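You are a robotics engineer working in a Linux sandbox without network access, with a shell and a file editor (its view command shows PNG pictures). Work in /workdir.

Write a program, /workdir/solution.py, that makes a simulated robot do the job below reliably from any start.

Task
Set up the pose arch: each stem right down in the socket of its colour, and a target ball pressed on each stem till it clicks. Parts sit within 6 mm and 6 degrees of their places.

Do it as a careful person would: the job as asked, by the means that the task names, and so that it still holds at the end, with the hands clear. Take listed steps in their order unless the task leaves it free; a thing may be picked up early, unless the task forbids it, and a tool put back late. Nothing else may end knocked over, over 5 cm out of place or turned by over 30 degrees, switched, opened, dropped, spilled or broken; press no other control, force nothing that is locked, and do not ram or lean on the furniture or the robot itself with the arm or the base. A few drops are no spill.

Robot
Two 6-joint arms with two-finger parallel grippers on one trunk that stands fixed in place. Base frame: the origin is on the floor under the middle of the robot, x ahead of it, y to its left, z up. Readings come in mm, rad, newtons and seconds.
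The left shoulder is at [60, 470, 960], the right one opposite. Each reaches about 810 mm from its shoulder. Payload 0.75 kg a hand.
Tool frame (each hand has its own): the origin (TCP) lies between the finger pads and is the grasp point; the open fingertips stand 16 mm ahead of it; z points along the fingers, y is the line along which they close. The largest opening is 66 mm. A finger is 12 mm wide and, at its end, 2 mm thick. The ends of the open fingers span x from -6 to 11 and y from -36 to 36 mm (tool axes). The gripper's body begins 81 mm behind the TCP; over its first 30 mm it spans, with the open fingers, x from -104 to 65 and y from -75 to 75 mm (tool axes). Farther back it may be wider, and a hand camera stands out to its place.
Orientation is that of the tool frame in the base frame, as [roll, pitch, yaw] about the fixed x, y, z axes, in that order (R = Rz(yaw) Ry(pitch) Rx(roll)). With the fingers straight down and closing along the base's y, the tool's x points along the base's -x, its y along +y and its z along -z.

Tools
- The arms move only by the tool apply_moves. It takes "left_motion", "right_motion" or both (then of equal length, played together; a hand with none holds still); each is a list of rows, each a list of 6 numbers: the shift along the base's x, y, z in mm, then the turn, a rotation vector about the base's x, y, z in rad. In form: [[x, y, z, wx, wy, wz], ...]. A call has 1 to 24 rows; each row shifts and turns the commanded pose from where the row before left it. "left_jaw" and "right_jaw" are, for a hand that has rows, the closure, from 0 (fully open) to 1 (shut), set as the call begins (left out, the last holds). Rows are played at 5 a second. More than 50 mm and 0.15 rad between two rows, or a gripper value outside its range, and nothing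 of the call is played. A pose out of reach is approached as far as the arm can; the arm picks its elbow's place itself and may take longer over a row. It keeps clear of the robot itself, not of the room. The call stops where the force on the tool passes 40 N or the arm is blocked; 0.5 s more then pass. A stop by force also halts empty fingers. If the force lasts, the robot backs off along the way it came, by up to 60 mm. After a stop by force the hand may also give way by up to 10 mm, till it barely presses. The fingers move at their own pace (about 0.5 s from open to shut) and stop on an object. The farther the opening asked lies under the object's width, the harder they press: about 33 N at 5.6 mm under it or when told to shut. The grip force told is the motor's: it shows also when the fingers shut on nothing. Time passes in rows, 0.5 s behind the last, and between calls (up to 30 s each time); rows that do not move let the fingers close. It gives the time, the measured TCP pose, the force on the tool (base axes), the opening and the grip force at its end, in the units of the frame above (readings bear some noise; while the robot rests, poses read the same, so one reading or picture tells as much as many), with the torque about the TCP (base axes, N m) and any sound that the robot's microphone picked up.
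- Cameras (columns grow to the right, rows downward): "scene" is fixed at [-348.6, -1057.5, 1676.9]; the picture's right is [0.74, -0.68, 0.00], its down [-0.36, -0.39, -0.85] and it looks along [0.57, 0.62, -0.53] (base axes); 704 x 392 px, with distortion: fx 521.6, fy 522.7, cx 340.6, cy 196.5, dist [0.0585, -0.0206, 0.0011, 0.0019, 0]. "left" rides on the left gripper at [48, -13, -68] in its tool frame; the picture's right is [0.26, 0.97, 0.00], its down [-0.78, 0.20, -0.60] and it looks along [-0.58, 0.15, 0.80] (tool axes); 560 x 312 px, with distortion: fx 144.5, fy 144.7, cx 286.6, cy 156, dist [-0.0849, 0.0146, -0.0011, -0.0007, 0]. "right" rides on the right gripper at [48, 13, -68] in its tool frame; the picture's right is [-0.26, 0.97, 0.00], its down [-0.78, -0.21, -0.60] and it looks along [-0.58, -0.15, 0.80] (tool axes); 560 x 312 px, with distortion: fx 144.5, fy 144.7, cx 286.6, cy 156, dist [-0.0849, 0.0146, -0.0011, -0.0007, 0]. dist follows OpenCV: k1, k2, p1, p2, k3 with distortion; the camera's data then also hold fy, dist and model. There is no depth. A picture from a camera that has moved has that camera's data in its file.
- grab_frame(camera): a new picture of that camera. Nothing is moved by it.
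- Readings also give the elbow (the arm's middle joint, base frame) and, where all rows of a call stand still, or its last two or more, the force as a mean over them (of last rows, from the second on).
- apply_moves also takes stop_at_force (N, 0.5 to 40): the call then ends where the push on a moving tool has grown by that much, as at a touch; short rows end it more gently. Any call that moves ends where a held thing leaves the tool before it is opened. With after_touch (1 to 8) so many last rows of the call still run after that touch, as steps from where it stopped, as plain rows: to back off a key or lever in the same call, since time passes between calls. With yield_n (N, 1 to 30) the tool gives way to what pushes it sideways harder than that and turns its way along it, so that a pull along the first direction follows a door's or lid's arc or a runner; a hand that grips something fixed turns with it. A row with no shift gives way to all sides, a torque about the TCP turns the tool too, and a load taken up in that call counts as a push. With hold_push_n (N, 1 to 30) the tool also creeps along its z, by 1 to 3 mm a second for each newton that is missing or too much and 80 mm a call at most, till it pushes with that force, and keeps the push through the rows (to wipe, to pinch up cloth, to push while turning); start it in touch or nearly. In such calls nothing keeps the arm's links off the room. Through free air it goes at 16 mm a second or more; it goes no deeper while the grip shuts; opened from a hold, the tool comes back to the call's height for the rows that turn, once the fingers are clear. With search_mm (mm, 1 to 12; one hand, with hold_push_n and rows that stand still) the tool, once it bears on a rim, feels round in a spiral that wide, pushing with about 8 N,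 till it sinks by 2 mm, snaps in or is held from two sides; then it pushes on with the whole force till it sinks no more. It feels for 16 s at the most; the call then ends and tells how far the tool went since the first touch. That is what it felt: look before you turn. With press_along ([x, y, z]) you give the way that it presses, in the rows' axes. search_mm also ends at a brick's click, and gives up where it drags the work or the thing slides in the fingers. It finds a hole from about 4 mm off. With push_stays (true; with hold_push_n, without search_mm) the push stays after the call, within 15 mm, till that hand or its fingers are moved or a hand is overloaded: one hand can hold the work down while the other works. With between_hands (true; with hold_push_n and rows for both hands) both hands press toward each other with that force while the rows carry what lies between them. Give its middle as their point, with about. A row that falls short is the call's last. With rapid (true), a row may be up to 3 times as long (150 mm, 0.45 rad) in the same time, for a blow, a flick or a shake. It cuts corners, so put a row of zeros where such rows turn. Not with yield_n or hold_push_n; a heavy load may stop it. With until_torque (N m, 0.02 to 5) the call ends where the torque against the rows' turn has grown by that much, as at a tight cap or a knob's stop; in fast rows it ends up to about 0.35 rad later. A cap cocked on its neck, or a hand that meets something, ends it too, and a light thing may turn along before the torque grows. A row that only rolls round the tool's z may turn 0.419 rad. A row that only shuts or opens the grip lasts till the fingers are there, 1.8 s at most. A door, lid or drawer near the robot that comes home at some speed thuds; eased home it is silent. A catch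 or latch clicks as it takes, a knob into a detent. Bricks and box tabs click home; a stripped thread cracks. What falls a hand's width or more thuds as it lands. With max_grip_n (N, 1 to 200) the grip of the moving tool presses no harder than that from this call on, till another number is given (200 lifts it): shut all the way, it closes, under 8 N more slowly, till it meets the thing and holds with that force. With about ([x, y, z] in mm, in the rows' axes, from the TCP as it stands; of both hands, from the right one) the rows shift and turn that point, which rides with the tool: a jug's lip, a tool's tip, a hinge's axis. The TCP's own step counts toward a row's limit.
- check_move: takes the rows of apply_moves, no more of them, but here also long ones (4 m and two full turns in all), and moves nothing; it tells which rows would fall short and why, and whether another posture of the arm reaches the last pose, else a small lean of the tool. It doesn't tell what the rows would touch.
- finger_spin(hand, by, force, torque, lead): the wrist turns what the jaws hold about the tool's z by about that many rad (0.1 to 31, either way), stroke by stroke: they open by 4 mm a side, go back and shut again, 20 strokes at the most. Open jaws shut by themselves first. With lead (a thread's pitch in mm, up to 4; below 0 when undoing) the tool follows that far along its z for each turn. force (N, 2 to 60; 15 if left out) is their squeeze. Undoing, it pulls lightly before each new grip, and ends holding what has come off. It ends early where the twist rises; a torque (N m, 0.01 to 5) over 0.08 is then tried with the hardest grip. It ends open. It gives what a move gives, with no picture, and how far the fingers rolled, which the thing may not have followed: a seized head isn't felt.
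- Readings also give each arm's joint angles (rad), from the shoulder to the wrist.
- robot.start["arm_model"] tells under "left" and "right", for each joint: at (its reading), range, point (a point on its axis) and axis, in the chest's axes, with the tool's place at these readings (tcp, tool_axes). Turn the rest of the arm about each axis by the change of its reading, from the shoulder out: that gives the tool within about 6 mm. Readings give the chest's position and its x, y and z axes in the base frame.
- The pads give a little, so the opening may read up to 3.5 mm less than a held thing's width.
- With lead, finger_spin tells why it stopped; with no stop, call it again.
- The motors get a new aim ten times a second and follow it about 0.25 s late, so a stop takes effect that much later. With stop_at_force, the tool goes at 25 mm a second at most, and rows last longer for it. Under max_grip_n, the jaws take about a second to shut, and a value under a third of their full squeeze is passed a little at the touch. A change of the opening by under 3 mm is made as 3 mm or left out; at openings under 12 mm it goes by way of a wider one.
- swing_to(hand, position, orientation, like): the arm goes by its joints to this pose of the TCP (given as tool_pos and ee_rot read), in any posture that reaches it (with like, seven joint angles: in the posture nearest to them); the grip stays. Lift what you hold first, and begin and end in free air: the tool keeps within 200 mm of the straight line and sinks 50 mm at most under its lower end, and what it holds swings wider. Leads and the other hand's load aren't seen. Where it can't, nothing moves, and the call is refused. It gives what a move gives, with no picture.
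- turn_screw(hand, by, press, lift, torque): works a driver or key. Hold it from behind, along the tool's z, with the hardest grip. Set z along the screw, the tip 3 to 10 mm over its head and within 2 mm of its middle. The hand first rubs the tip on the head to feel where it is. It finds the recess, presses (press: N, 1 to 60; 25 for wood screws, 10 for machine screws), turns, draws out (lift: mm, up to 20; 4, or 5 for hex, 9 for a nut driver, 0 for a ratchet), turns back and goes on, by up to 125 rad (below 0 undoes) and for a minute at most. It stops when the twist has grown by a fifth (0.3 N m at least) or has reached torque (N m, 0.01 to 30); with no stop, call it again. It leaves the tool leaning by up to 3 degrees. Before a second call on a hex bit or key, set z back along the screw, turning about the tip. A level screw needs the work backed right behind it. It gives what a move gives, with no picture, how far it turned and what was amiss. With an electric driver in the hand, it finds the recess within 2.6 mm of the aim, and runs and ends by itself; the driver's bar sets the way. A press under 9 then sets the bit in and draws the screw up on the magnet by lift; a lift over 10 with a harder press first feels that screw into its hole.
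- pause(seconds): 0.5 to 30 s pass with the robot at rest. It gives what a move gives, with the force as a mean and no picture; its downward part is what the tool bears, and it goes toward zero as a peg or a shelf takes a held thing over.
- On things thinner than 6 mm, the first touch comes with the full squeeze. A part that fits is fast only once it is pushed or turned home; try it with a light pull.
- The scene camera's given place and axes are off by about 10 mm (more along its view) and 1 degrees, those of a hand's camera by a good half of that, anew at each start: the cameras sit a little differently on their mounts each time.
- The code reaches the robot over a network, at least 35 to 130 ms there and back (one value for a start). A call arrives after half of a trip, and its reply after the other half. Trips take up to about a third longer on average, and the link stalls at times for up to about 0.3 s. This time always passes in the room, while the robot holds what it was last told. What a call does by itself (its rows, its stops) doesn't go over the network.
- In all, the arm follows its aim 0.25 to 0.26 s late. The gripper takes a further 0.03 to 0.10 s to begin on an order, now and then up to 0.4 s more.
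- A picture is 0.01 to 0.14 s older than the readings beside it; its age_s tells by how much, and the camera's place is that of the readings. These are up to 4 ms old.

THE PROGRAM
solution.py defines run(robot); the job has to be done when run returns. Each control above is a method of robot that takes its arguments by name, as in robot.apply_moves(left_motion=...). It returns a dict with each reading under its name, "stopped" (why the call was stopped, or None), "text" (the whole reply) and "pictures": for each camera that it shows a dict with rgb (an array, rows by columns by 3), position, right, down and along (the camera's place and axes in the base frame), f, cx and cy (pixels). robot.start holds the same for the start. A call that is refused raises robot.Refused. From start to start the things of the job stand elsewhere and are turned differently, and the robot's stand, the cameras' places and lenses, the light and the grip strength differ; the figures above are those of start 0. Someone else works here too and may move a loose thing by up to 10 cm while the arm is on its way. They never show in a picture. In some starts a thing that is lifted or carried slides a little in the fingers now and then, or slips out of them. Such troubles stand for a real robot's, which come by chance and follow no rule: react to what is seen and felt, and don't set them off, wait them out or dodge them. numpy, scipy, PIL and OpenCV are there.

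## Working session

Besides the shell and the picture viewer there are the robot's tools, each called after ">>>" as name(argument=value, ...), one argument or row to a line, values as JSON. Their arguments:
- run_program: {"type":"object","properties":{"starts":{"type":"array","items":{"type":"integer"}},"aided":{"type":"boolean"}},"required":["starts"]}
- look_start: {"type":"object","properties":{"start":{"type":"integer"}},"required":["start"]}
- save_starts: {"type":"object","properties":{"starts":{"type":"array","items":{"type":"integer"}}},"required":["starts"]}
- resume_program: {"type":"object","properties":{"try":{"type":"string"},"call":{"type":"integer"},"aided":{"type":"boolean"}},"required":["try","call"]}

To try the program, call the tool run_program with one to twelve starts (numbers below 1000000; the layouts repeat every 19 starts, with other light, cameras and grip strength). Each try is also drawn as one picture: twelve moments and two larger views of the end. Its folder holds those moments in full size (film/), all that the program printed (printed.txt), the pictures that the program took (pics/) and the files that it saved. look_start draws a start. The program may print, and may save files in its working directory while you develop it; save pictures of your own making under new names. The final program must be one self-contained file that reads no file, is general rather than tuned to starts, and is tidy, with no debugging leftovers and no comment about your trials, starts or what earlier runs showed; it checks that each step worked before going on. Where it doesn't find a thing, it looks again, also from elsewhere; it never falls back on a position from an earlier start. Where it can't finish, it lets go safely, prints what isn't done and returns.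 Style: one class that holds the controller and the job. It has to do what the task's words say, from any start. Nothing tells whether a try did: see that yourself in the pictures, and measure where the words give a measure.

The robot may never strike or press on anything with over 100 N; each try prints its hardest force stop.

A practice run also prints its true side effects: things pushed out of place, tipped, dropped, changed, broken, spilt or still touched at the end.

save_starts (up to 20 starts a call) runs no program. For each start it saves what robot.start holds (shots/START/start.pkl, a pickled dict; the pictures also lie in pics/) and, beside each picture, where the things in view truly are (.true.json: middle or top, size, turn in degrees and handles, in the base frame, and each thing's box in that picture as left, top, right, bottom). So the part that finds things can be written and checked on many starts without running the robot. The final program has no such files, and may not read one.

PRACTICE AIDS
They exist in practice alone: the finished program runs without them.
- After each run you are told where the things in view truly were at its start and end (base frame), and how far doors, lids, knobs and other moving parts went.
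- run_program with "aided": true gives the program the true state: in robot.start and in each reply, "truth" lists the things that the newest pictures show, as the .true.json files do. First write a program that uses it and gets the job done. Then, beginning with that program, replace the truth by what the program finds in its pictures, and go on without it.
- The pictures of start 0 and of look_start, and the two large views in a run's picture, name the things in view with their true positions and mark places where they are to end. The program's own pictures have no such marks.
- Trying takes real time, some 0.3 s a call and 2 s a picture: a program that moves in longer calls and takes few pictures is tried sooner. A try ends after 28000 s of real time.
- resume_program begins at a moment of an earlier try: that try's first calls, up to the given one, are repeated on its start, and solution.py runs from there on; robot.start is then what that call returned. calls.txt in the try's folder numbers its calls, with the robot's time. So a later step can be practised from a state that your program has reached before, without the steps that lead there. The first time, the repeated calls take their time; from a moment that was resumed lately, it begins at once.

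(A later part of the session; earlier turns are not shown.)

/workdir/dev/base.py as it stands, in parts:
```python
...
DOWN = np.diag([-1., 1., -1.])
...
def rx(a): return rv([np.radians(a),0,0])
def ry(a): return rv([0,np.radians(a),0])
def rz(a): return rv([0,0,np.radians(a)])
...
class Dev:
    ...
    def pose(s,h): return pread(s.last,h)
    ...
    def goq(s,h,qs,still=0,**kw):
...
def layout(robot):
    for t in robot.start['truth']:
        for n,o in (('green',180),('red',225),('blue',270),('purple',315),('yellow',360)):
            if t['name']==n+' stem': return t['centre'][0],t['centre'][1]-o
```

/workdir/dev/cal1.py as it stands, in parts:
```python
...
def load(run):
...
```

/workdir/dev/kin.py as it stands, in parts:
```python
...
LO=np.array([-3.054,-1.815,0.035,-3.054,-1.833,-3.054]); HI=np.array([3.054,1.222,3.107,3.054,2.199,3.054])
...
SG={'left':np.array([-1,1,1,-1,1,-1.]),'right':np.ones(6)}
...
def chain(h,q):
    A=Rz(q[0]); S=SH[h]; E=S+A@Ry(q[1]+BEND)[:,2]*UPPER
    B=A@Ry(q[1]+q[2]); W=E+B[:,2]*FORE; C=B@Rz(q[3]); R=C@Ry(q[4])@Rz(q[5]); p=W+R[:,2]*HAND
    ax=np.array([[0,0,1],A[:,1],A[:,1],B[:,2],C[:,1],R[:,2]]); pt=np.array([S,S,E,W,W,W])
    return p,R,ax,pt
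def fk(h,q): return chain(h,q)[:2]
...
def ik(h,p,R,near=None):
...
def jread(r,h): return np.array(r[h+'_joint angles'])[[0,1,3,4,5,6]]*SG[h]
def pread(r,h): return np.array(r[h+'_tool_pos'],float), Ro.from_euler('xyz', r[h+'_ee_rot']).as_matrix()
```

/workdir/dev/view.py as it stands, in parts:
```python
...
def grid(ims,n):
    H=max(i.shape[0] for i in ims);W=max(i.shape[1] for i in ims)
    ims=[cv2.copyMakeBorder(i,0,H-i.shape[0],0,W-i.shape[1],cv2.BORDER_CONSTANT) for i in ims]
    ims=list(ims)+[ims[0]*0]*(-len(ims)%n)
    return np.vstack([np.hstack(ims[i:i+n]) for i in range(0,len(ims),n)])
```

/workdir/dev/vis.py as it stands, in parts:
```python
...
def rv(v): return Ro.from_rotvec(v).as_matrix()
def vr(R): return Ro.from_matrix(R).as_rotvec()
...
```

```bash
cd /workdir; cat > dev/kerr.py <<'E'
import sys,pickle; sys.path.insert(0,'/workdir/dev')
from kin import *
from vis import rv,vr
from scipy.optimize import least_squares
np.set_printoptions(precision=2,suppress=True,linewidth=200)
g,L=pickle.load(open('/tmp/ba1.6.pkl','rb'))
def grav(h,q):
    p,R,ax,pt=chain(h,q)
    M=[(0.8,(pt[1]+pt[2])/2,1),(0.75,(pt[2]+pt[3])/2,2),(0.8,pt[3]+R[:,2]*85-R[:,0]*8,5)]
    return np.array([sum(m*9.81e-3*np.cross(c-pt[j],[0,0,-1])@ax[j] for m,c,k in M if k>=j) for j in range(6)])
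for run in sorted({l[0] for l in L}):
  for h in('left','right'):
    D=[l for l in L if l[0]==run and l[1]==h and l[7]>150]
    dat=[]
    for _,_,R,t,R0,t0,O,n,r,cmd in D:
        p,Rt=pread(r,h); q=ik(h,p,Rt,near=jread(r,h)); qc=ik(h,*cmd[h],near=q)
        dat.append((q,Rt.T@R0,Rt.T@(t0+O-p),R,t+O,grav(h,q),qc-q))
    Rc=dat[0][1]; tc=np.median([d[2] for d in dat],0)
    for mode in (0,1):
        def f(x):
            o=[]
            for q,_,_,R,t,G,e in dat:
                p,Rt=fk(h,q+x[:6]+(mode>0)*(x[12:18]*G*0.01))
                o.append(np.r_[(p+Rt@(tc+x[6:9])-t),np.degrees(vr(Rt@rv(x[9:12])@Rc@R.T))*3])
            return np.r_[np.ravel(o),x[:6]*10,x[6:9]*0.05,x[9:12]*100,x[12:]*0.1]
        s=least_squares(f,np.zeros(18),loss='soft_l1'); x=s.x; r=s.fun[:6*len(dat)].reshape(-1,6)/[1,1,1,3,3,3]
        print(run,h,len(dat),'off',np.degrees(x[:6]),'cam',x[6:9],np.degrees(x[9:12]),'sag',x[12:],'res',1.48*np.median(np.abs(r),0))
    if run.endswith('6') : 
        for rr,d in list(zip(r,dat))[:14]: print('   ',rr,d[0],d[5],1000*d[6])
E
python3 dev/kerr.py
```

```text
005_start13 left 24 off [ 0.36  0.9  -1.42  0.38  2.77  1.67] cam [-0.93  0.68  5.88] [0.07 0.36 0.02] sag [0. 0. 0. 0. 0. 0.] res [1.42 1.67 1.26 0.35 0.35 0.23]
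005_start13 left 24 off [ 0.33  1.68 -0.42  0.45  2.9   1.6 ] cam [-0.31  0.94  4.94] [0.09 0.49 0.01] sag [-0.   -0.11 -0.69 -1.89 -0.27  2.79] res [1.27 1.64 0.74 0.37 0.29 0.16]
005_start13 right 25 off [-0.25 -0.67  1.26  1.46 -2.   -0.  ] cam [ 0.01  1.7  -1.07] [-0.23 -0.14 -0.  ] sag [0. 0. 0. 0. 0. 0.] res [0.71 0.88 0.76 0.08 0.15 0.11]
005_start13 right 25 off [-0.25 -0.92  0.06  1.5  -2.07 -0.03] cam [-0.48  1.72 -1.13] [-0.23 -0.23 -0.  ] sag [-0.    0.04  0.67  0.72 -0.01 -2.25] res [0.68 0.57 0.49 0.1  0.14 0.1 ]
005_start2 left 23 off [ 0.9  -0.59  0.83 -3.2  -1.46 -1.06] cam [-5.62  2.13 -3.21] [-0.14 -0.31 -0.01] sag [0. 0. 0. 0. 0. 0.] res [1.15 0.8  1.22 0.15 0.17 0.05]
005_start2 left 23 off [ 0.89 -1.06  0.17 -3.16 -1.64 -1.11] cam [-6.15  2.23 -2.62] [-0.07 -0.36 -0.01] sag [-0.    0.05  0.52  0.55  0.28 -0.06] res [1.06 0.76 0.92 0.19 0.16 0.09]
005_start2 right 24 off [ 0.06  0.48 -0.3  -0.63  0.47 -3.42] cam [-5.23 -7.27  8.75] [-0.5  -0.25 -0.03] sag [0. 0. 0. 0. 0. 0.] res [0.43 0.64 0.54 0.14 0.22 0.17]
005_start2 right 24 off [ 0.06  0.84 -0.18 -0.67  0.49 -3.43] cam [-4.96 -7.17  8.56] [-0.52 -0.12 -0.03] sag [ 0.   -0.07 -0.1  -1.09 -0.5   1.87] res [0.41 0.58 0.31 0.2  0.2  0.18]
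005_start6 left 26 off [ 1.02 -0.29  0.45 -3.02 -0.42 -4.42] cam [ 0.89  1.   -1.93] [ 0.08 -0.01 -0.04] sag [0. 0. 0. 0. 0. 0.] res [0.79 0.57 0.58 0.08 0.09 0.08]
005_start6 left 26 off [ 1.03 -0.46 -0.7  -3.05 -0.46 -4.38] cam [ 0.72  0.93 -1.82] [ 0.07  0.   -0.04] sag [ 0.    0.01  0.69  0.13 -0.74  0.14] res [0.61 0.39 0.35 0.15 0.13 0.1 ]
    [ 0.54 -0.41 -0.06  0.11  0.1  -0.01] [-0.95  0.91  0.72  0.24  1.29 -1.11] [ 0.    8.86  3.63 -0.2   0.17 -0.01] [  3.66  22.94 -53.13   0.03  22.85  -0.96]
    [-0.37  0.15  0.18 -0.08 -0.32  0.09] [-1.    0.4   1.92  1.16  0.55 -1.39] [ 0.    6.19  2.91 -0.25 -0.06  0.01] [-10.65  -1.73 -10.88   8.09  14.92 -17.65]
    [-0.19  0.25  0.18  0.02  0.01  0.07] [-0.8   0.54  1.4  -0.01  1.01 -1.51] [ 0.    7.28  3.35 -0.06  0.13 -0.01] [  9.41  13.79 -23.37 -15.78   4.72   7.58]
    [ 0.08 -0.09  0.09 -0.02  0.07  0.07] [-0.7   0.68  1.13 -0.01  1.28  0.51] [0.   7.96 3.46 0.04 0.09 0.  ] [ -4.22  -4.03   3.52  25.26 -21.29  -5.85]
    [-0.43 -0.6  -0.02  0.1  -0.14  0.03] [-0.44 -0.2   2.45 -0.22  0.59  0.68] [0.   2.91 2.94 0.09 0.23 0.  ] [-15.41   9.57  15.28  41.18 -46.39 -50.54]
    [ 0.85 -0.17  0.21  0.09  0.17 -0.1 ] [-0.93  0.84  0.85  0.08  1.13 -0.02] [ 0.    8.75  3.7  -0.04  0.27  0.  ] [ -7.19  10.06 -30.21  27.88   5.19 -22.58]
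    [-0.41  0.37  0.29 -0.01 -0.03 -0.04] [-0.97  0.49  1.62  0.63  0.44 -0.59] [ 0.    7.11  3.41 -0.14  0.31  0.01] [-10.21 -14.37  -2.71  46.89   5.96 -48.84]
    [-0.13 -2.63 -1.11 -0.04 -0.09 -0.03] [-0.54  0.51  1.52 -0.55  0.9   1.3 ] [ 0.    7.09  3.3   0.29  0.1  -0.  ] [ -6.24  -3.62   3.36  10.87 -36.14  -5.06]
    [ 0.42 -0.71  0.1   0.1   0.03 -0.07] [-0.95  0.94  0.57  0.16  1.58 -1.42] [ 0.    8.8   3.5  -0.17  0.05 -0.  ] [  1.87  27.17 -64.54  -9.47  34.68  -1.87]
    [-0.19  0.42 -0.25 -0.09 -0.    0.01] [-0.82  0.04  2.06  0.07  0.76 -0.35] [ 0.    4.59  3.23 -0.04  0.24 -0.  ] [ -6.46  -0.61   0.93  26.45  -8.92 -25.23]
    [-0.27 -0.09 -0.14  0.06  0.01  0.04] [-0.91  0.55  1.2   0.19  1.3  -1.13] [ 0.    7.46  3.5  -0.17  0.09 -0.  ] [ -3.24  12.56 -26.22   2.57  10.9   -5.93]
    [ 0.14 -0.28  1.1  -0.06  0.1   0.1 ] [-0.7   0.54  1.58  0.16  0.89 -1.04] [ 0.    7.    3.06 -0.11  0.11 -0.  ] [  3.59  -8.72 -12.18  -3.02   7.87   5.55]
    [-0.42  0.29  1.35  0.16 -0.26  0.13] [-0.63  0.4   1.83 -0.47  0.47  0.63] [ 0.    6.37  3.1   0.12  0.28 -0.01] [ -4.09 -12.68  -1.74  40.03 -15.93 -35.56]
    [ 1.23 -0.12 -0.11  0.12  0.31 -0.09] [-0.78  0.64  1.17 -0.09  1.07  0.54] [0.   7.93 3.58 0.08 0.22 0.  ] [-11.55  -2.    -1.51  31.19 -21.04 -24.69]
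005_start6 right 25 off [-0.01  0.53 -0.58 -0.11  0.61 -0.48] cam [ 1.78 -3.81  1.3 ] [ 0.39 -0.22 -0.  ] sag [0. 0. 0. 0. 0. 0.] res [0.47 0.39 0.45 0.15 0.09 0.09]
005_start6 right 25 off [-0.01  0.61  0.14 -0.09  0.69 -0.51] cam [ 1.94 -3.9   1.45] [ 0.41 -0.21 -0.  ] sag [ 0.   -0.01 -0.43 -0.25  0.2  -0.35] res [0.51 0.44 0.3  0.1  0.12 0.13]
    [-0.35 -0.86  0.7  -0.1   0.08 -0.03] [ 0.4   0.24  2.19  1.56  0.48 -2.4 ] [ 0.    5.12  2.67 -0.23 -0.26 -0.02] [ 19.74   7.96  13.38  78.65 -30.68 -72.75]
    [-3.03 -1.62 -0.56  0.3  -0.87  0.11] [0.64 0.47 1.5  0.02 1.15 0.03] [ 0.    6.89  3.28 -0.01  0.09  0.  ] [ 11.88  12.18 -22.88 -17.04   2.88  17.93]
    [-0.23 -0.22  0.22 -0.03 -0.11  0.07] [ 0.68  0.92  0.83  0.59  1.15 -0.9 ] [ 0.    8.88  3.62 -0.37  0.14  0.01] [  9.92  -5.85  -9.09 -12.29 -17.12  -7.32]
    [-0.26  0.68  0.37 -0.04 -0.13 -0.18] [ 0.94  0.71  1.02 -0.29  1.32  1.29] [0.   8.12 3.5  0.24 0.07 0.  ] [  3.21 -18.23 -10.14   2.09   9.74   5.06]
    [-0.44 -1.37 -0.53  0.06 -0.19 -0.1 ] [ 0.45  0.51  1.87  1.57  0.83 -2.6 ] [ 0.    6.51  2.7  -0.37 -0.38 -0.02] [  1.35 -19.58  16.47  51.21 -19.9  -52.28]
    [-0.22  0.23  0.9  -0.06 -0.   -0.09] [ 0.87  0.76  0.88 -0.04  1.46  1.02] [0.   8.29 3.51 0.08 0.06 0.  ] [  4.33  15.87 -35.34  -0.79  16.5    2.38]
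    [-0.36  0.38 -0.36 -0.04 -0.16 -0.06] [ 1.13  0.88  0.97 -0.71  1.11  1.5 ] [0.   8.66 3.5  0.42 0.06 0.  ] [  0.43  10.92 -19.15   3.03   9.14   1.79]
    [-0.23  0.35  0.02 -0.24 -0.01 -0.17] [ 0.93  0.34  1.82 -0.7   0.68  1.63] [0.   6.15 3.14 0.27 0.09 0.01] [ -1.75  -8.68 -10.07   6.97   1.86   0.28]
    [ 0.41  1.08  0.07 -0.13  0.05 -0.27] [ 1.05  0.63  1.17 -0.39  1.21  2.05] [0.   7.74 3.44 0.28 0.04 0.02] [ -2.27   3.7  -18.6   20.39  -3.41   2.99]
    [-0.02 -0.18 -0.02  0.02 -0.01 -0.01] [ 0.8   0.65  1.2  -0.09  1.25  0.93] [ 0.    7.78  3.38  0.1   0.06 -0.  ] [-2.51  8.82 -6.5   2.24  7.   -8.9 ]
    [ 0.19  0.13 -0.08 -0.15  0.04 -0.03] [ 0.79  0.58  1.51  0.12  0.47 -0.16] [ 0.    7.51  3.42 -0.03  0.41  0.  ] [  2.42 -22.43   0.37 -44.28 -12.16  43.  ]
    [-0.48 -0.03 -0.29 -0.02 -0.19  0.02] [ 0.99  0.78  1.04 -0.37  1.08  0.64] [ 0.    8.41  3.58  0.23  0.19 -0.01] [  4.22  15.38 -41.28  -5.9   21.12  10.96]
    [ 0.35  0.03  0.28 -0.19  0.14  0.14] [ 0.77  0.67  1.03  0.21  1.14 -1.24] [ 0.    8.1   3.64 -0.18  0.21 -0.01] [  4.34 -43.83  32.33 -17.44 -50.31   6.49]
    [ 1.37 -0.67 -0.21  0.18  0.27  0.09] [0.66 0.46 1.37 0.17 1.06 0.27] [ 0.    7.14  3.58 -0.08  0.22  0.01] [ -1.93 -19.66  -1.66 -12.03   0.98  11.26]
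```

```bash
cd /workdir; cat > solution.py <<'E'
import sys; sys.path.insert(0,'/workdir/dev')
from base import *
def run(robot):
    d=Dev(robot); X,Y=layout(robot)
    d.goq('right',[ik('right',np.array([330,-420,1020.]),DOWN)[0]])
    h='left'; out=[]
    for q0 in ([-0.8,0.65,1.1,0.5,0.7,-0.9],[-0.3,0.1,1.6,-0.3,1.0,0.5]):
        q0=np.array(q0); d.goq(h,[q0],still=2)
        tri=np.r_[np.arange(1,7),np.arange(5,-7,-1),np.arange(-5,5)]
        for js,amp in (([0,1],[.004,.008]),([2,5],[.008,.012]),([3],[.012]),([4],[.012])):
            for k in tri:
                q=q0.copy(); q[js]+=k*np.array(amp)
                d.goq(h,[q],still=1,quiet=True); out.append((js,q,d.q(h),ik(h,*d.pose(h),near=d.q(h)),d.last[h+'_contact_force'],d.last[h+'_wrist_torque'],d.last['time']))
        for i in range(4):
            d.last=robot.pause(seconds=1.5); print(d.last['time'],d.last[h+'_tool_pos'],d.last[h+'_ee_rot'],d.q(h)*1000,d.last[h+'_contact_force'])
    pickle.dump(out,open('out.pkl','wb'))
E
```

```text
(no output)
```

>>> run_program(
  starts=[6],
  aided=true,
)

```text
start 6: the program ran to its end; ended at 240 s after 235 calls; force stops 0; side effects: none; picture: runs/006_start6/film.png
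truly, at the start (base frame, mm): red stem middle [320.0, 225.0, 788.0], turned -90.0 degrees; yellow stem middle [320.0, 360.0, 798.0], turned -90.0 degrees; green stem middle [320.0, 180.0, 808.0], turned -90.0 degrees; blue stem middle [320.0, 270.0, 798.0], turned -90.0 degrees; purple stem middle [320.0, 315.0, 788.0], turned -90.0 degrees; target ball middle [269.0, -113.0, 753.0], turned -95.0 degrees; target ball middle [439.0, -255.0, 753.0], turned -30.0 degrees; target ball middle [475.0, -312.0, 753.0], turned 66.0 degrees; target ball middle [406.0, -391.0, 753.0], turned 154.0 degrees; target ball middle [275.0, -423.0, 753.0], turned 86.0 degrees
truly, at the end (base frame, mm): red stem middle [320.0, 225.0, 788.0], turned -90.0 degrees; yellow stem middle [320.0, 360.0, 798.0], turned -90.0 degrees; green stem middle [320.0, 180.0, 808.0], turned -90.0 degrees; blue stem middle [320.0, 270.0, 798.0], turned -90.0 degrees; purple stem middle [320.0, 315.0, 788.0], turned -90.0 degrees; target ball middle [269.0, -113.0, 753.0], turned -95.0 degrees; target ball middle [439.0, -255.0, 753.0], turned -30.0 degrees; target ball middle [475.0, -312.0, 753.0], turned 66.0 degrees; target ball middle [406.0, -391.0, 753.0], turned 154.0 degrees; target ball middle [275.0, -423.0, 753.0], turned 86.0 degrees; leaflet middle [746.0, 84.0, 873.0], turned -95.0 degrees
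 right t 2.0 err [0.3 2.1 5. ] [ 0.72 -0.   -0.21] F [5.1, 0.5, 1.9] w 66.0 None 
 left t 4.3 err [-4.24  0.2  -4.85] [ 0.02  1.24 -0.31] F [-8.9, 7.1, -0.5] w 66.0 None 
114.7 [556.1, 52.6, 955.4] [-3.001, 0.742, 3.031] [-796.  656. 1117.  485.  737. -887.] [-1.0, 1.0, -1.8]
116.7 [556.2, 52.6, 955.6] [-2.999, 0.742, 3.031] [-796.  656. 1115.  485.  737. -887.] [-0.5, 0.4, -0.9]
118.8 [556.2, 52.4, 955.9] [-2.999, 0.742, 3.031] [-796.  656. 1115.  487.  737. -887.] [-0.6, -0.1, -0.4]
120.8 [556.2, 52.3, 956.1] [-2.999, 0.742, 3.031] [-796.  656. 1115.  487.  738. -887.] [-0.3, 0.9, -0.1]
 left t 123.4 err [ 1.12 -1.8  -4.27] [-0.79  1.67 -0.31] F [8.1, -4.2, 1.6] w 66.0 None 
233.8 [488.2, 284.1, 1035.8] [-3.017, 0.464, 2.473] [-290.  112. 1588. -325. 1073.  511.] [2.3, -0.4, 0.8]
235.8 [488.1, 284.1, 1035.7] [-3.017, 0.464, 2.473] [-290.  112. 1588. -325. 1073.  511.] [2.2, -1.8, 0.9]
237.9 [488.1, 284.2, 1035.7] [-3.016, 0.464, 2.473] [-290.  112. 1588. -325. 1073.  511.] [1.6, -2.1, 1.0]
240.0 [488.0, 284.2, 1035.7] [-3.016, 0.464, 2.473] [-290.  112. 1588. -325. 1073.  513.] [1.1, -0.6, 1.0]
```

```bash
cd /workdir; cat > dev/plot.py <<'E'
import numpy as np,cv2
def plot(series,W=400,H=300,title='',pts=False):
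    im=np.full((H,W,3),255,np.uint8)
    xs=np.concatenate([s[0] for s in series]); ys=np.concatenate([s[1] for s in series])
    x0,x1,y0,y1=xs.min(),xs.max()+1e-9,ys.min(),ys.max()+1e-9
    f=lambda x,y:(int(20+(x-x0)/(x1-x0)*(W-30)),int(H-20-(y-y0)/(y1-y0)*(H-45)))
    if y0<0<y1: cv2.line(im,f(x0,0),f(x1,0),(200,200,200))
    if x0<0<x1: cv2.line(im,f(0,y0),f(0,y1),(200,200,200))
    for s,c in zip(series,[(200,0,0),(0,0,220),(0,150,0),(0,150,200),(150,0,150),(0,0,0)]*9):
        P=[f(x,y) for x,y in zip(*s)]
        for a,b in zip(P,P[1:]):
            if not pts: cv2.line(im,a,b,c)
        for a in P: cv2.circle(im,a,2,c,-1)
    cv2.putText(im,f'{title} x[{x0:.1f},{x1:.1f}] y[{y0:.1f},{y1:.1f}]',(5,15),0,0.45,(0,0,0))
    return im
E
python3 -c "
import sys,pickle,glob;sys.path.insert(0,'dev')
from plot import *; from view import grid
O=pickle.load(open(sorted(glob.glob('runs/*/out.pkl'))[-1],'rb')); ims=[]
for b in range(0,len(O),28):
    B=O[b:b+28]
    for j in B[0][0]:
        c=np.array([o[1][j] for o in B]); m=np.array([o[2][j] for o in B]); m2=np.array([o[3][j] for o in B]); c0=c[11]
        ims.append(plot([(1000*(c-c0),1000*(m-c0)),(1000*(c-c0),1000*(m2-c0))],title='j%d'%j))
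cv2.imwrite('v/a.png',grid(ims,3))
"
```

```text
(no output)
```

View /workdir/v/a.png

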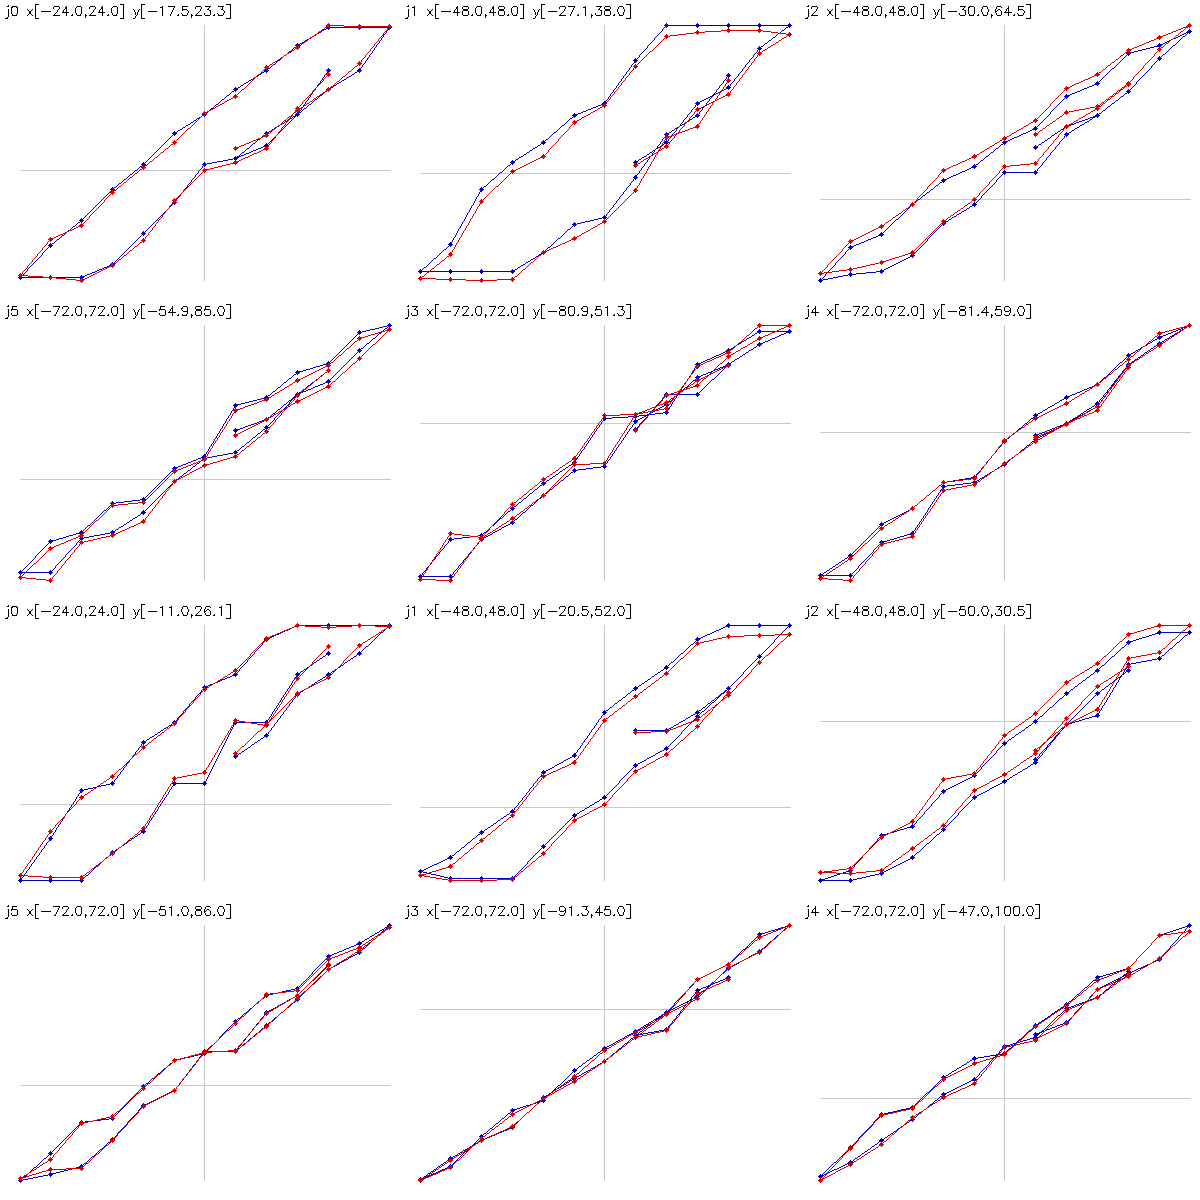

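```bash
cd /workdir; cat > solution.py <<'E'
import sys; sys.path.insert(0,'/workdir/dev')
from base import *
def run(robot):
    d=Dev(robot); X,Y=layout(robot)
    d.goq('right',[ik('right',np.array([330,-420,1020.]),DOWN)[0]])
    h='left'; out=[]
    q0=np.array([-0.8,0.65,1.1,0.5,0.7,-0.9]); 
    r=robot.swing_to(hand=h,position=list(fk(h,q0)[0]),orientation=list(Ro.from_matrix(fk(h,q0)[1]).as_euler('xyz')),like=list(np.insert(q0*SG[h],2,0)))
    print(r['text']); d.last=r; d.cmd[h]=fk(h,q0); print(1000*(d.q(h)-q0))
    tri=np.r_[np.arange(1,41),np.arange(39,-1,-1),np.arange(1,41)]
    for k in tri:
        q=q0+k*np.array([1,2,2,2,2,2])*1e-3
        d.goq(h,[q],still=0,quiet=True); out.append((q,d.q(h),ik(h,*d.pose(h),near=d.q(h)),d.last[h+'_contact_force'],d.last[h+'_wrist_torque'],d.last['time']))
    pickle.dump(out,open('out.pkl','wb'))
E
```

```text
(no output)
```

>>> run_program(
  starts=[2],
  aided=true,
)

```text
start 2: the program ran to its end; ended at 98 s after 122 calls; force stops 0; side effects: none; picture: runs/007_start2/film.png
truly, at the start (base frame, mm): red stem middle [370.0, 225.0, 788.0], turned -90.0 degrees; yellow stem middle [370.0, 360.0, 798.0], turned -90.0 degrees; green stem middle [370.0, 180.0, 808.0], turned -90.0 degrees; blue stem middle [370.0, 270.0, 798.0], turned -90.0 degrees; purple stem middle [370.0, 315.0, 788.0], turned -90.0 degrees; target ball middle [335.0, -82.0, 753.0], turned 10.0 degrees; target ball middle [461.0, -233.0, 753.0], turned 73.0 degrees; target ball middle [302.0, -233.0, 753.0], turned -93.0 degrees; target ball middle [553.0, -303.0, 753.0], turned 116.0 degrees; target ball middle [278.0, -406.0, 753.0], turned 114.0 degrees
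truly, at the end (base frame, mm): red stem middle [370.0, 225.0, 788.0], turned -90.0 degrees; yellow stem middle [370.0, 360.0, 798.0], turned -90.0 degrees; green stem middle [370.0, 180.0, 808.0], turned -90.0 degrees; blue stem middle [370.0, 270.0, 798.0], turned -90.0 degrees; purple stem middle [370.0, 315.0, 788.0], turned -90.0 degrees; target ball middle [335.0, -82.0, 753.0], turned 10.0 degrees; target ball middle [461.0, -233.0, 753.0], turned 73.0 degrees; target ball middle [302.0, -233.0, 753.0], turned -93.0 degrees; target ball middle [553.0, -303.0, 753.0], turned 116.0 degrees; target ball middle [278.0, -406.0, 753.0], turned 114.0 degrees; leaflet middle [775.0, -5.0, 873.0], turned -94.0 degrees
 right t 2.2 err [1.7 0.8 5.4] [ 0.49  0.29 -0.09] F [7.0, 0.9, 2.3] w 65.9 None 
time: 3.8
left_tool_pos: [558.2, 48.2, 954.9]
left_ee_rot: [-2.983, 0.757, 3.034]
left_contact_force: [-7.1, 8.4, -0.4]
left_wrist_torque: [0.09, 0.09, 0.04]
left_width: 65.9
left_grip_force: 0.0
left_joint angles: [0.798, 0.663, 0.0, 1.114, -0.494, 0.712, 0.894]
left_elbow: [222.2, 304.1, 1160.0]
right_tool_pos: [330.7, -419.2, 1024.8]
right_ee_rot: [3.129, -0.005, 3.14]
right_contact_force: [7.1, 2.4, 2.6]
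right_wrist_torque: [-0.08, 0.1, -0.09]
right_width: 65.9
right_grip_force: 0.0
right_joint angles: [0.176, -0.265, 0.0, 1.972, 0.012, 1.438, 0.175]
right_elbow: [39.0, -474.1, 1265.0]
chest position: [-0.1, -0.1, 960.1]
chest axes: [[1.0, 0.0, 0.0], [0.0, 1.0, 0.0], [0.0, 0.0, 1.0]]
[ 2. 13. 14. -6. 12.  6.]
```

```bash
cd /workdir; python3 -c "
import sys,pickle,glob;sys.path.insert(0,'dev')
from plot import *; from view import grid
B=pickle.load(open(sorted(glob.glob('runs/*/out.pkl'))[-1],'rb')); ims=[]
for j in range(6):
        c=np.array([o[0][j] for o in B]); m=np.array([o[1][j] for o in B]); c0=c[79]
        ims.append(plot([(1000*(c-c0)[a:a+40],1000*(m-c)[a:a+40]) for a in (0,40,80)],500,300,title='j%d'%j))
cv2.imwrite('v/a.png',grid(ims,3))
"
```

```text
(no output)
```

View /workdir/v/a.png

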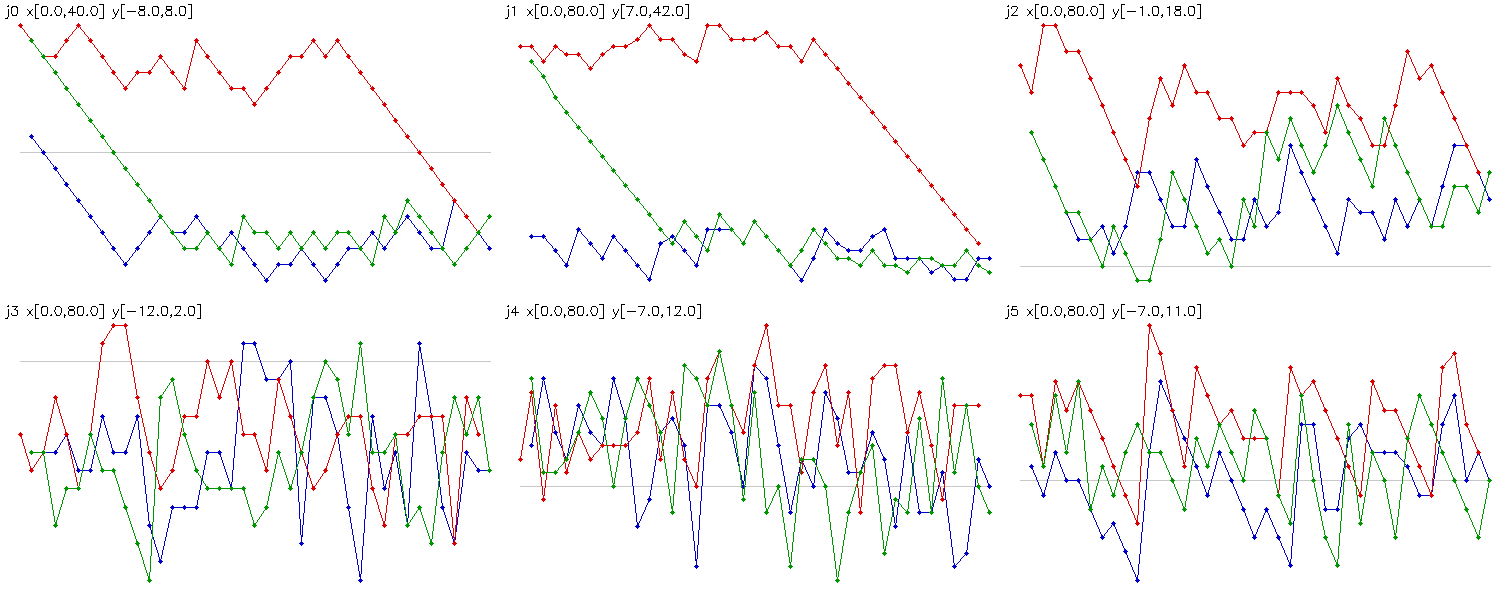

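```bash
cd /workdir; python3 -c "
import sys,pickle,glob;sys.path.insert(0,'dev')
from plot import *; from view import grid; from kin import *
B=pickle.load(open(sorted(glob.glob('runs/*/out.pkl'))[-1],'rb')); ims=[]
eu=lambda q:np.r_[fk('left',q)[0],np.degrees(Ro.from_matrix(fk('left',q)[1]).as_euler('xyz'))%360]
C=np.array([eu(o[0]) for o in B]);M=np.array([eu(o[2]) for o in B])
for j in range(6):
        ims.append(plot([(C[a:a+40,j],(M-C)[a:a+40,j]) for a in (0,40,80)],500,300,title='c%d'%j))
cv2.imwrite('v/a.png',grid(ims,3))
"
```

```text
(no output)
```

View /workdir/v/a.png

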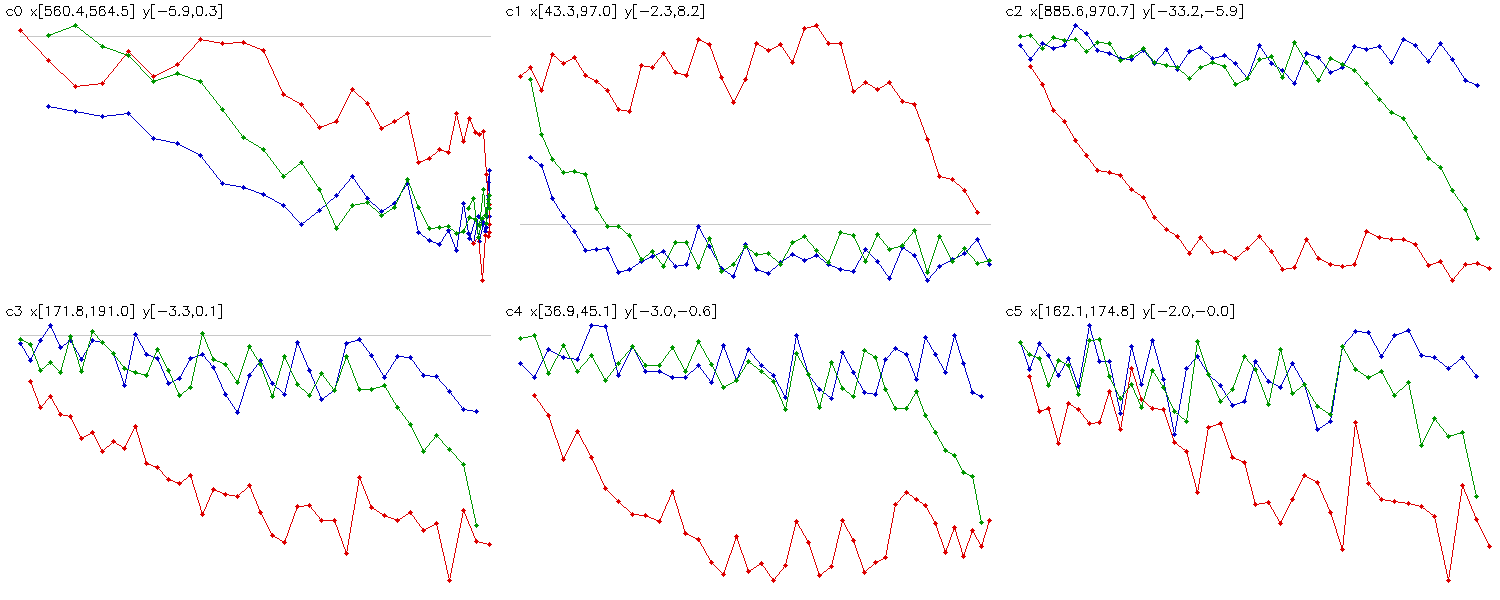

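```bash
cd /workdir; python3 -c "
import sys,pickle,glob;sys.path.insert(0,'dev')
from kin import *
np.set_printoptions(precision=1,suppress=True,linewidth=200)
B=pickle.load(open(sorted(glob.glob('runs/*/out.pkl'))[-1],'rb'))
h='left'
def test(name,f):
    e=np.array([o[1]-ik(h,*f(*fk(h,o[0])),near=o[0]) for o in B])*1000
    print(name,np.mean([e[a:b].std(0) for a,b in ((12,40),(58,80),(98,120))],0))
test('none',lambda p,R:(p,R))
for st in (0.01,np.radians(1),np.radians(.5),0.005,0.02):
    test('euler%.4f'%st,lambda p,R:(p,Ro.from_euler('xyz',(Ro.from_matrix(R).as_euler('xyz')/st).round()*st).as_matrix()))
    test('rotvec',lambda p,R:(p,Ro.from_rotvec((Ro.from_matrix(R).as_rotvec()/st).round()*st).as_matrix()))
test('pos',lambda p,R:(p.round(),R))
for o in B[20:34]: print(o[0]*1000,o[1]*1000,(o[2]-o[1])*1000,o[3])
"
```

```text
none [1.2 1.9 2.6 3.1 3.7 3.2]
euler0.0100 [1.6 2.9 5.7 5.7 7.  7. ]
rotvec [1.4 2.1 4.4 5.8 5.3 5.6]
euler0.0175 [ 2.1  3.6  8.1  9.6 10.2 10.4]
rotvec [1.8 2.7 6.4 9.9 8.2 9.9]
euler0.0087 [1.3 2.4 4.2 5.2 5.9 5.7]
rotvec [1.4 2.4 4.3 5.4 5.2 6. ]
euler0.0050 [1.3 2.  3.2 4.  4.3 3.9]
rotvec [1.3 1.9 3.1 4.  3.9 3.8]
euler0.0200 [ 3.   3.9  8.2 13.3 11.9 14.5]
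rotvec [ 2.3  3.4  7.7 11.9  8.9 12.3]
pos [1.3 1.9 3.2 3.  3.7 3.3]
[-779.  692. 1142.  542.  742. -858.] [-787.  705. 1145.  541.  750. -860.] [-0.9 -0.6  0.8  2.9  1.  -5.2] [-4.1, 3.8, 1.4]
[-778.  694. 1144.  544.  744. -856.] [-785.  705. 1148.  543.  747. -860.] [-0.8 -2.   3.9 -0.5 -0.3 -1.2] [1.9, -3.7, 2.5]
[-777.  696. 1146.  546.  746. -854.] [-784.  705. 1155.  546.  744. -860.] [ 0.3 -1.5  3.9  1.3 -1.8 -3.4] [1.8, -3.0, 2.5]
[-776.  698. 1148.  548.  748. -852.] [-782.  705. 1155.  538.  750. -848.] [-0.1 -1.1  2.5  2.2  1.5 -3. ] [-4.1, 3.6, 1.8]
[-775.  700. 1150.  550.  750. -850.] [-782.  710. 1155.  548.  750. -846.] [ 1.4 -2.1  5.   1.5 -3.2 -2.3] [-1.3, 1.7, 2.1]
[-774.  702. 1152.  552.  752. -848.] [-782.  716. 1155.  550.  759. -850.] [ 0.6 -1.9  3.7  1.5 -1.7 -3.2] [-5.6, 4.4, 1.2]
[-773.  704. 1154.  554.  754. -846.] [-780.  716. 1155.  550.  759. -848.] [ 0.1 -2.2  3.4  1.2  0.2 -3.6] [-0.7, 0.4, 2.2]
[-772.  706. 1156.  556.  756. -844.] [-778.  717. 1161.  548.  757. -841.] [-0.1 -1.4  4.3  1.  -2.3 -1.9] [-5.2, 3.7, 1.2]
[-771.  708. 1158.  558.  758. -842.] [-777.  719. 1162.  546.  759. -838.] [ 0.9 -2.   1.5  0.3 -0.1 -0.9] [-0.6, 0.8, 2.4]
[-770.  710. 1160.  560.  760. -840.] [-775.  723. 1164.  557.  764. -838.] [-1.4 -3.3  4.4  2.2 -1.5 -2.2] [-6.0, 6.0, 0.6]
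[-769.  712. 1162.  562.  762. -838.] [-775.  726. 1164.  555.  764. -836.] [ 1.  -2.1  1.7  0.5 -0.3 -1.3] [-3.1, 1.4, 1.5]
[-768.  714. 1164.  564.  764. -836.] [-773.  724. 1169.  559.  761. -834.] [-1.1 -0.1  2.5  2.  -1.  -5.6] [2.1, -2.4, 2.5]
[-767.  716. 1166.  566.  766. -834.] [-771.  726. 1169.  557.  770. -833.] [-0.7 -1.4  3.7  0.9 -1.6 -2.4] [-1.9, 0.8, 2.3]
[-766.  718. 1168.  568.  768. -832.] [-771.  728. 1173.  569.  766. -833.] [ 0.3 -3.3  2.5 -0.7 -0.9 -0.4] [0.4, -0.8, 2.6]
```

```bash
cd /workdir; cat > /tmp/r.py <<'E'
import sys; sys.path.insert(0,'/workdir/dev')
from base import *
LAY=sorted({(420,0),(370,-100),(370,0),(320,0),(420,-50),(370,50),(370,-50),(420,50),(470,100),(420,100),(470,0)})
def sock(a):
    R=rx(a)@ry(-18*(abs(a)==18)); return np.array([0,0,591.8])+rx(a)[:,2]*210+R[:,2]*31.5,R
def ok(h,p,R):
    for q in ik(h,p,R):
        if (q>LO+0.1).all() and (q<HI-[.1,.08,.1,.1,.1,.1]).all() and q[2]>0.5 and abs(q[4])>0.25: return True
    return False
def tool(b): # tool in the part's frame: z has angle b from -Z, x toward -Z
    return ry(-b)@DOWN
for X,Y in LAY:
    print(X,Y)
    for c,a,L in zip('RYGBP',(-36,-18,0,18,36),(84,104,124,104,84)):
        m,R=sock(a); m=m+[X+140,Y-20,0]; s='  '+c
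        for h in('left','right'):
            s+=' '+h[0]+':'
            for k,nm in ((0,'+x'),(-90,'-y'),(90,'+y')):
                bs=[b for b in (15,30,45,60,75,90) if all(ok(h,m+R[:,2]*(L-28-22+u)-(R@rz(k)@tool(b))[:,2]*10,R@rz(k)@tool(b)) for u in(-10,40))]
                if bs: s+=f' {nm}{bs[0]}-{bs[-1]}'
        s=s.ljust(55)+' ball'
        for h in('left','right'):
            s+=' '+h[0]+':'
            for b in (30,45,60,75,90):
                ks=[k for k in range(-170,180,10) if all(ok(h,m+R[:,2]*(L-28+14+u)-(R@rz(k)@tool(b))[:,2]*6,R@rz(k)@tool(b)) for u in(-15,25))]
                if ks: s+=f' {b}({len(ks)})'
        print(s)
E
python3 /tmp/r.py
```

```text
320 0
  R l: +x15-90 -y15-60 +y15-60 r:                       ball l: 30(32) 45(31) 60(23) 75(18) 90(11) r: 90(2)
  Y l: +x15-90 -y15-90 +y15-30 r: +y45-90               ball l: 30(28) 45(28) 60(24) 75(21) 90(14) r: 30(4) 45(10) 60(9) 75(10) 90(11)
  G l: +x30-90 -y30-90 r: +x15-90 +y15-90               ball l: 30(9) 45(13) 60(10) 75(14) 90(13) r: 30(13) 45(15) 60(13) 75(15) 90(15)
  B l: -y60-90 r: +x15-90 -y15-45 +y15-90               ball l: 45(6) 60(9) 75(7) 90(9) r: 30(27) 45(32) 60(26) 75(23) 90(13)
  P l: r: +x15-90 -y15-75 +y15-60                       ball l: r: 30(31) 45(31) 60(26) 75(20) 90(13)
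370 -100
  R l: +x15-90 -y15-45 +y15-15 r: +y90-90               ball l: 30(18) 45(17) 60(15) 75(11) 90(6) r: 75(6) 90(6)
  Y l: +x15-60 -y15-75 r: +x15-90 +y15-90               ball l: 30(16) 45(18) 60(16) 75(12) 90(7) r: 30(13) 45(15) 60(12) 75(14) 90(13)
  G l: r: +x15-90 +y15-90                               ball l: 60(5) 75(5) 90(7) r: 30(17) 45(17) 60(15) 75(17) 90(17)
  B l: r: +x30-90 -y15-60 +y15-75                       ball l: r: 30(29) 45(31) 60(29) 75(25) 90(13)
  P l: r: +x15-90 -y15-90 +y15-60                       ball l: r: 30(33) 45(27) 60(23) 75(19) 90(13)
370 -50
  R l: +x15-90 -y15-45 +y15-30 r:                       ball l: 30(24) 45(19) 60(17) 75(14) 90(9) r: 90(2)
  Y l: +x15-75 -y15-75 +y15-15 r: +x45-75 +y30-90       ball l: 30(21) 45(21) 60(18) 75(15) 90(11) r: 30(7) 45(11) 60(10) 75(12) 90(11)
  G l: -y60-90 r: +x15-90 +y15-90                       ball l: 45(5) 60(8) 75(8) 90(9) r: 30(13) 45(15) 60(13) 75(15) 90(15)
  B l: r: +x15-90 -y15-45 +y15-90                       ball l: 75(3) 90(4) r: 30(28) 45(32) 60(26) 75(22) 90(12)
  P l: r: +x15-90 -y15-75 +y15-60                       ball l: r: 30(31) 45(25) 60(22) 75(18) 90(13)
370 0
  R l: +x15-90 -y15-60 +y15-45 r:                       ball l: 30(30) 45(22) 60(19) 75(15) 90(11) r:
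  Y l: +x15-90 -y15-90 +y15-30 r: +y45-90               ball l: 30(27) 45(24) 60(21) 75(18) 90(14) r: 45(7) 60(9) 75(8) 90(9)
  G l: +x45-90 -y45-90 r: +x30-90 +y30-90               ball l: 30(4) 45(10) 60(9) 75(12) 90(11) r: 30(10) 45(12) 60(12) 75(14) 90(12)
  B l: -y60-90 r: +x15-90 -y15-30 +y15-90               ball l: 60(6) 75(6) 90(7) r: 30(28) 45(27) 60(23) 75(20) 90(16)
  P l: r: +x15-90 -y15-60 +y15-60                       ball l: r: 30(31) 45(23) 60(20) 75(17) 90(12)
370 50
  R l: +x15-90 -y15-60 +y15-60 r:                       ball l: 30(32) 45(24) 60(21) 75(17) 90(12) r:
  Y l: +x15-90 -y15-90 +y15-45 r: +y75-90               ball l: 30(28) 45(28) 60(24) 75(21) 90(15) r: 60(6) 75(5) 90(7)
  G l: +x30-90 -y30-90 r: +x60-90 +y45-90               ball l: 30(10) 45(12) 60(12) 75(14) 90(14) r: 45(9) 60(9) 75(12) 90(11)
  B l: -y45-90 r: +x15-75 -y15-30 +y15-90               ball l: 45(8) 60(8) 75(8) 90(9) r: 30(25) 45(23) 60(20) 75(17) 90(13)
  P l: r: +x15-90 -y15-45 +y15-60                       ball l: r: 30(29) 45(22) 60(19) 75(15) 90(10)
420 -50
  R l: +x15-90 -y15-30 +y15-15 r:                       ball l: 30(18) 45(14) 60(15) 75(12) 90(7) r:
  Y l: +x15-75 -y15-75 r: +y45-90                       ball l: 30(16) 45(18) 60(16) 75(12) 90(7) r: 45(9) 60(8) 75(9) 90(10)
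  G l: r: +x30-90 +y45-90                               ball l: 60(6) 75(6) 90(7) r: 30(9) 45(12) 60(10) 75(13) 90(13)
  B l: r: +x15-90 -y15-30 +y15-75                       ball l: r: 30(29) 45(26) 60(22) 75(19) 90(15)
  P l: r: +x15-90 -y15-45 +y15-45                       ball l: r: 30(28) 45(20) 60(19) 75(16) 90(12)
420 0
  R l: +x15-90 -y15-45 +y15-30 r:                       ball l: 30(20) 45(17) 60(16) 75(13) 90(10) r:
  Y l: +x15-75 -y15-75 +y15-15 r: +y75-75               ball l: 30(19) 45(20) 60(18) 75(15) 90(11) r: 45(3) 60(6) 75(6) 90(7)
  G l: +x60-75 -y60-75 r: +x45-90 +y60-90               ball l: 45(6) 60(7) 75(8) 90(10) r: 45(9) 60(9) 75(12) 90(11)
  B l: r: +x15-90 -y15-30 +y15-75                       ball l: 60(4) 75(4) 90(5) r: 30(24) 45(23) 60(20) 75(17) 90(13)
  P l: r: +x15-90 -y15-30 +y15-45                       ball l: r: 30(25) 45(17) 60(17) 75(14) 90(11)
420 50
  R l: +x15-90 -y15-45 +y15-45 r:                       ball l: 30(25) 45(17) 60(17) 75(14) 90(11) r:
  Y l: +x15-90 -y15-75 +y15-30 r:                       ball l: 30(24) 45(23) 60(20) 75(17) 90(14) r: 60(3) 75(3) 90(4)
  G l: +x45-90 -y45-90 r: +x75-75 +y75-75               ball l: 30(3) 45(9) 60(8) 75(12) 90(11) r: 45(6) 60(6) 75(8) 90(8)
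  B l: -y60-90 r: +x15-75 -y15-15 +y15-75               ball l: 45(5) 60(6) 75(7) 90(8) r: 30(19) 45(20) 60(18) 75(14) 90(10)
  P l: r: +x15-90 -y15-30 +y15-45                       ball l: r: 30(20) 45(17) 60(16) 75(13) 90(9)
420 100
  R l: +x15-90 -y15-45 +y15-60 r:                       ball l: 30(28) 45(19) 60(19) 75(16) 90(12) r:
  Y l: +x15-90 -y15-75 +y15-45 r:                       ball l: 30(29) 45(26) 60(23) 75(19) 90(15) r:
  G l: +x30-90 -y45-90 r:                               ball l: 30(9) 45(12) 60(11) 75(14) 90(13) r: 60(5) 75(5) 90(7)
  B l: +x45-60 -y45-90 r: +x15-60 +y15-75               ball l: 30(4) 45(10) 60(9) 75(11) 90(10) r: 30(15) 45(17) 60(15) 75(12) 90(6)
  P l: r: +x15-90 -y15-15 +y15-30                       ball l: r: 30(17) 45(13) 60(14) 75(11) 90(7)
470 0
  R l: +x15-90 -y15-15 r:                               ball l: 30(17) 45(13) 60(13) 75(11) 90(7) r:
  Y l: +x15-75 -y15-60 r:                               ball l: 30(15) 45(17) 60(15) 75(12) 90(6) r: 60(4) 75(3) 90(4)
  G l: r: +x60-90                                       ball l: 60(6) 75(6) 90(7) r: 45(5) 60(8) 75(8) 90(9)
  B l: r: +x15-75 -y15-15 +y15-75                       ball l: r: 30(18) 45(19) 60(16) 75(14) 90(9)
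  P l: r: +x15-90 -y15-15 +y15-30                       ball l: r: 30(19) 45(13) 60(14) 75(12) 90(8)
470 100
  R l: +x15-90 -y15-30 +y15-30 r:                       ball l: 30(20) 45(15) 60(15) 75(14) 90(11) r:
  Y l: +x15-90 -y15-75 +y15-30 r:                       ball l: 30(23) 45(21) 60(19) 75(16) 90(12) r:
  G l: +x45-90 -y60-75 r:                               ball l: 45(8) 60(8) 75(12) 90(10) r: 75(2) 90(2)
  B l: -y75-75 r: +x15-60 +y15-60                       ball l: 45(6) 60(6) 75(7) 90(7) r: 30(11) 45(14) 60(12) 75(9)
  P l: r: +x15-75                                       ball l: r: 30(14) 45(10) 60(11) 75(8) 90(3)
```

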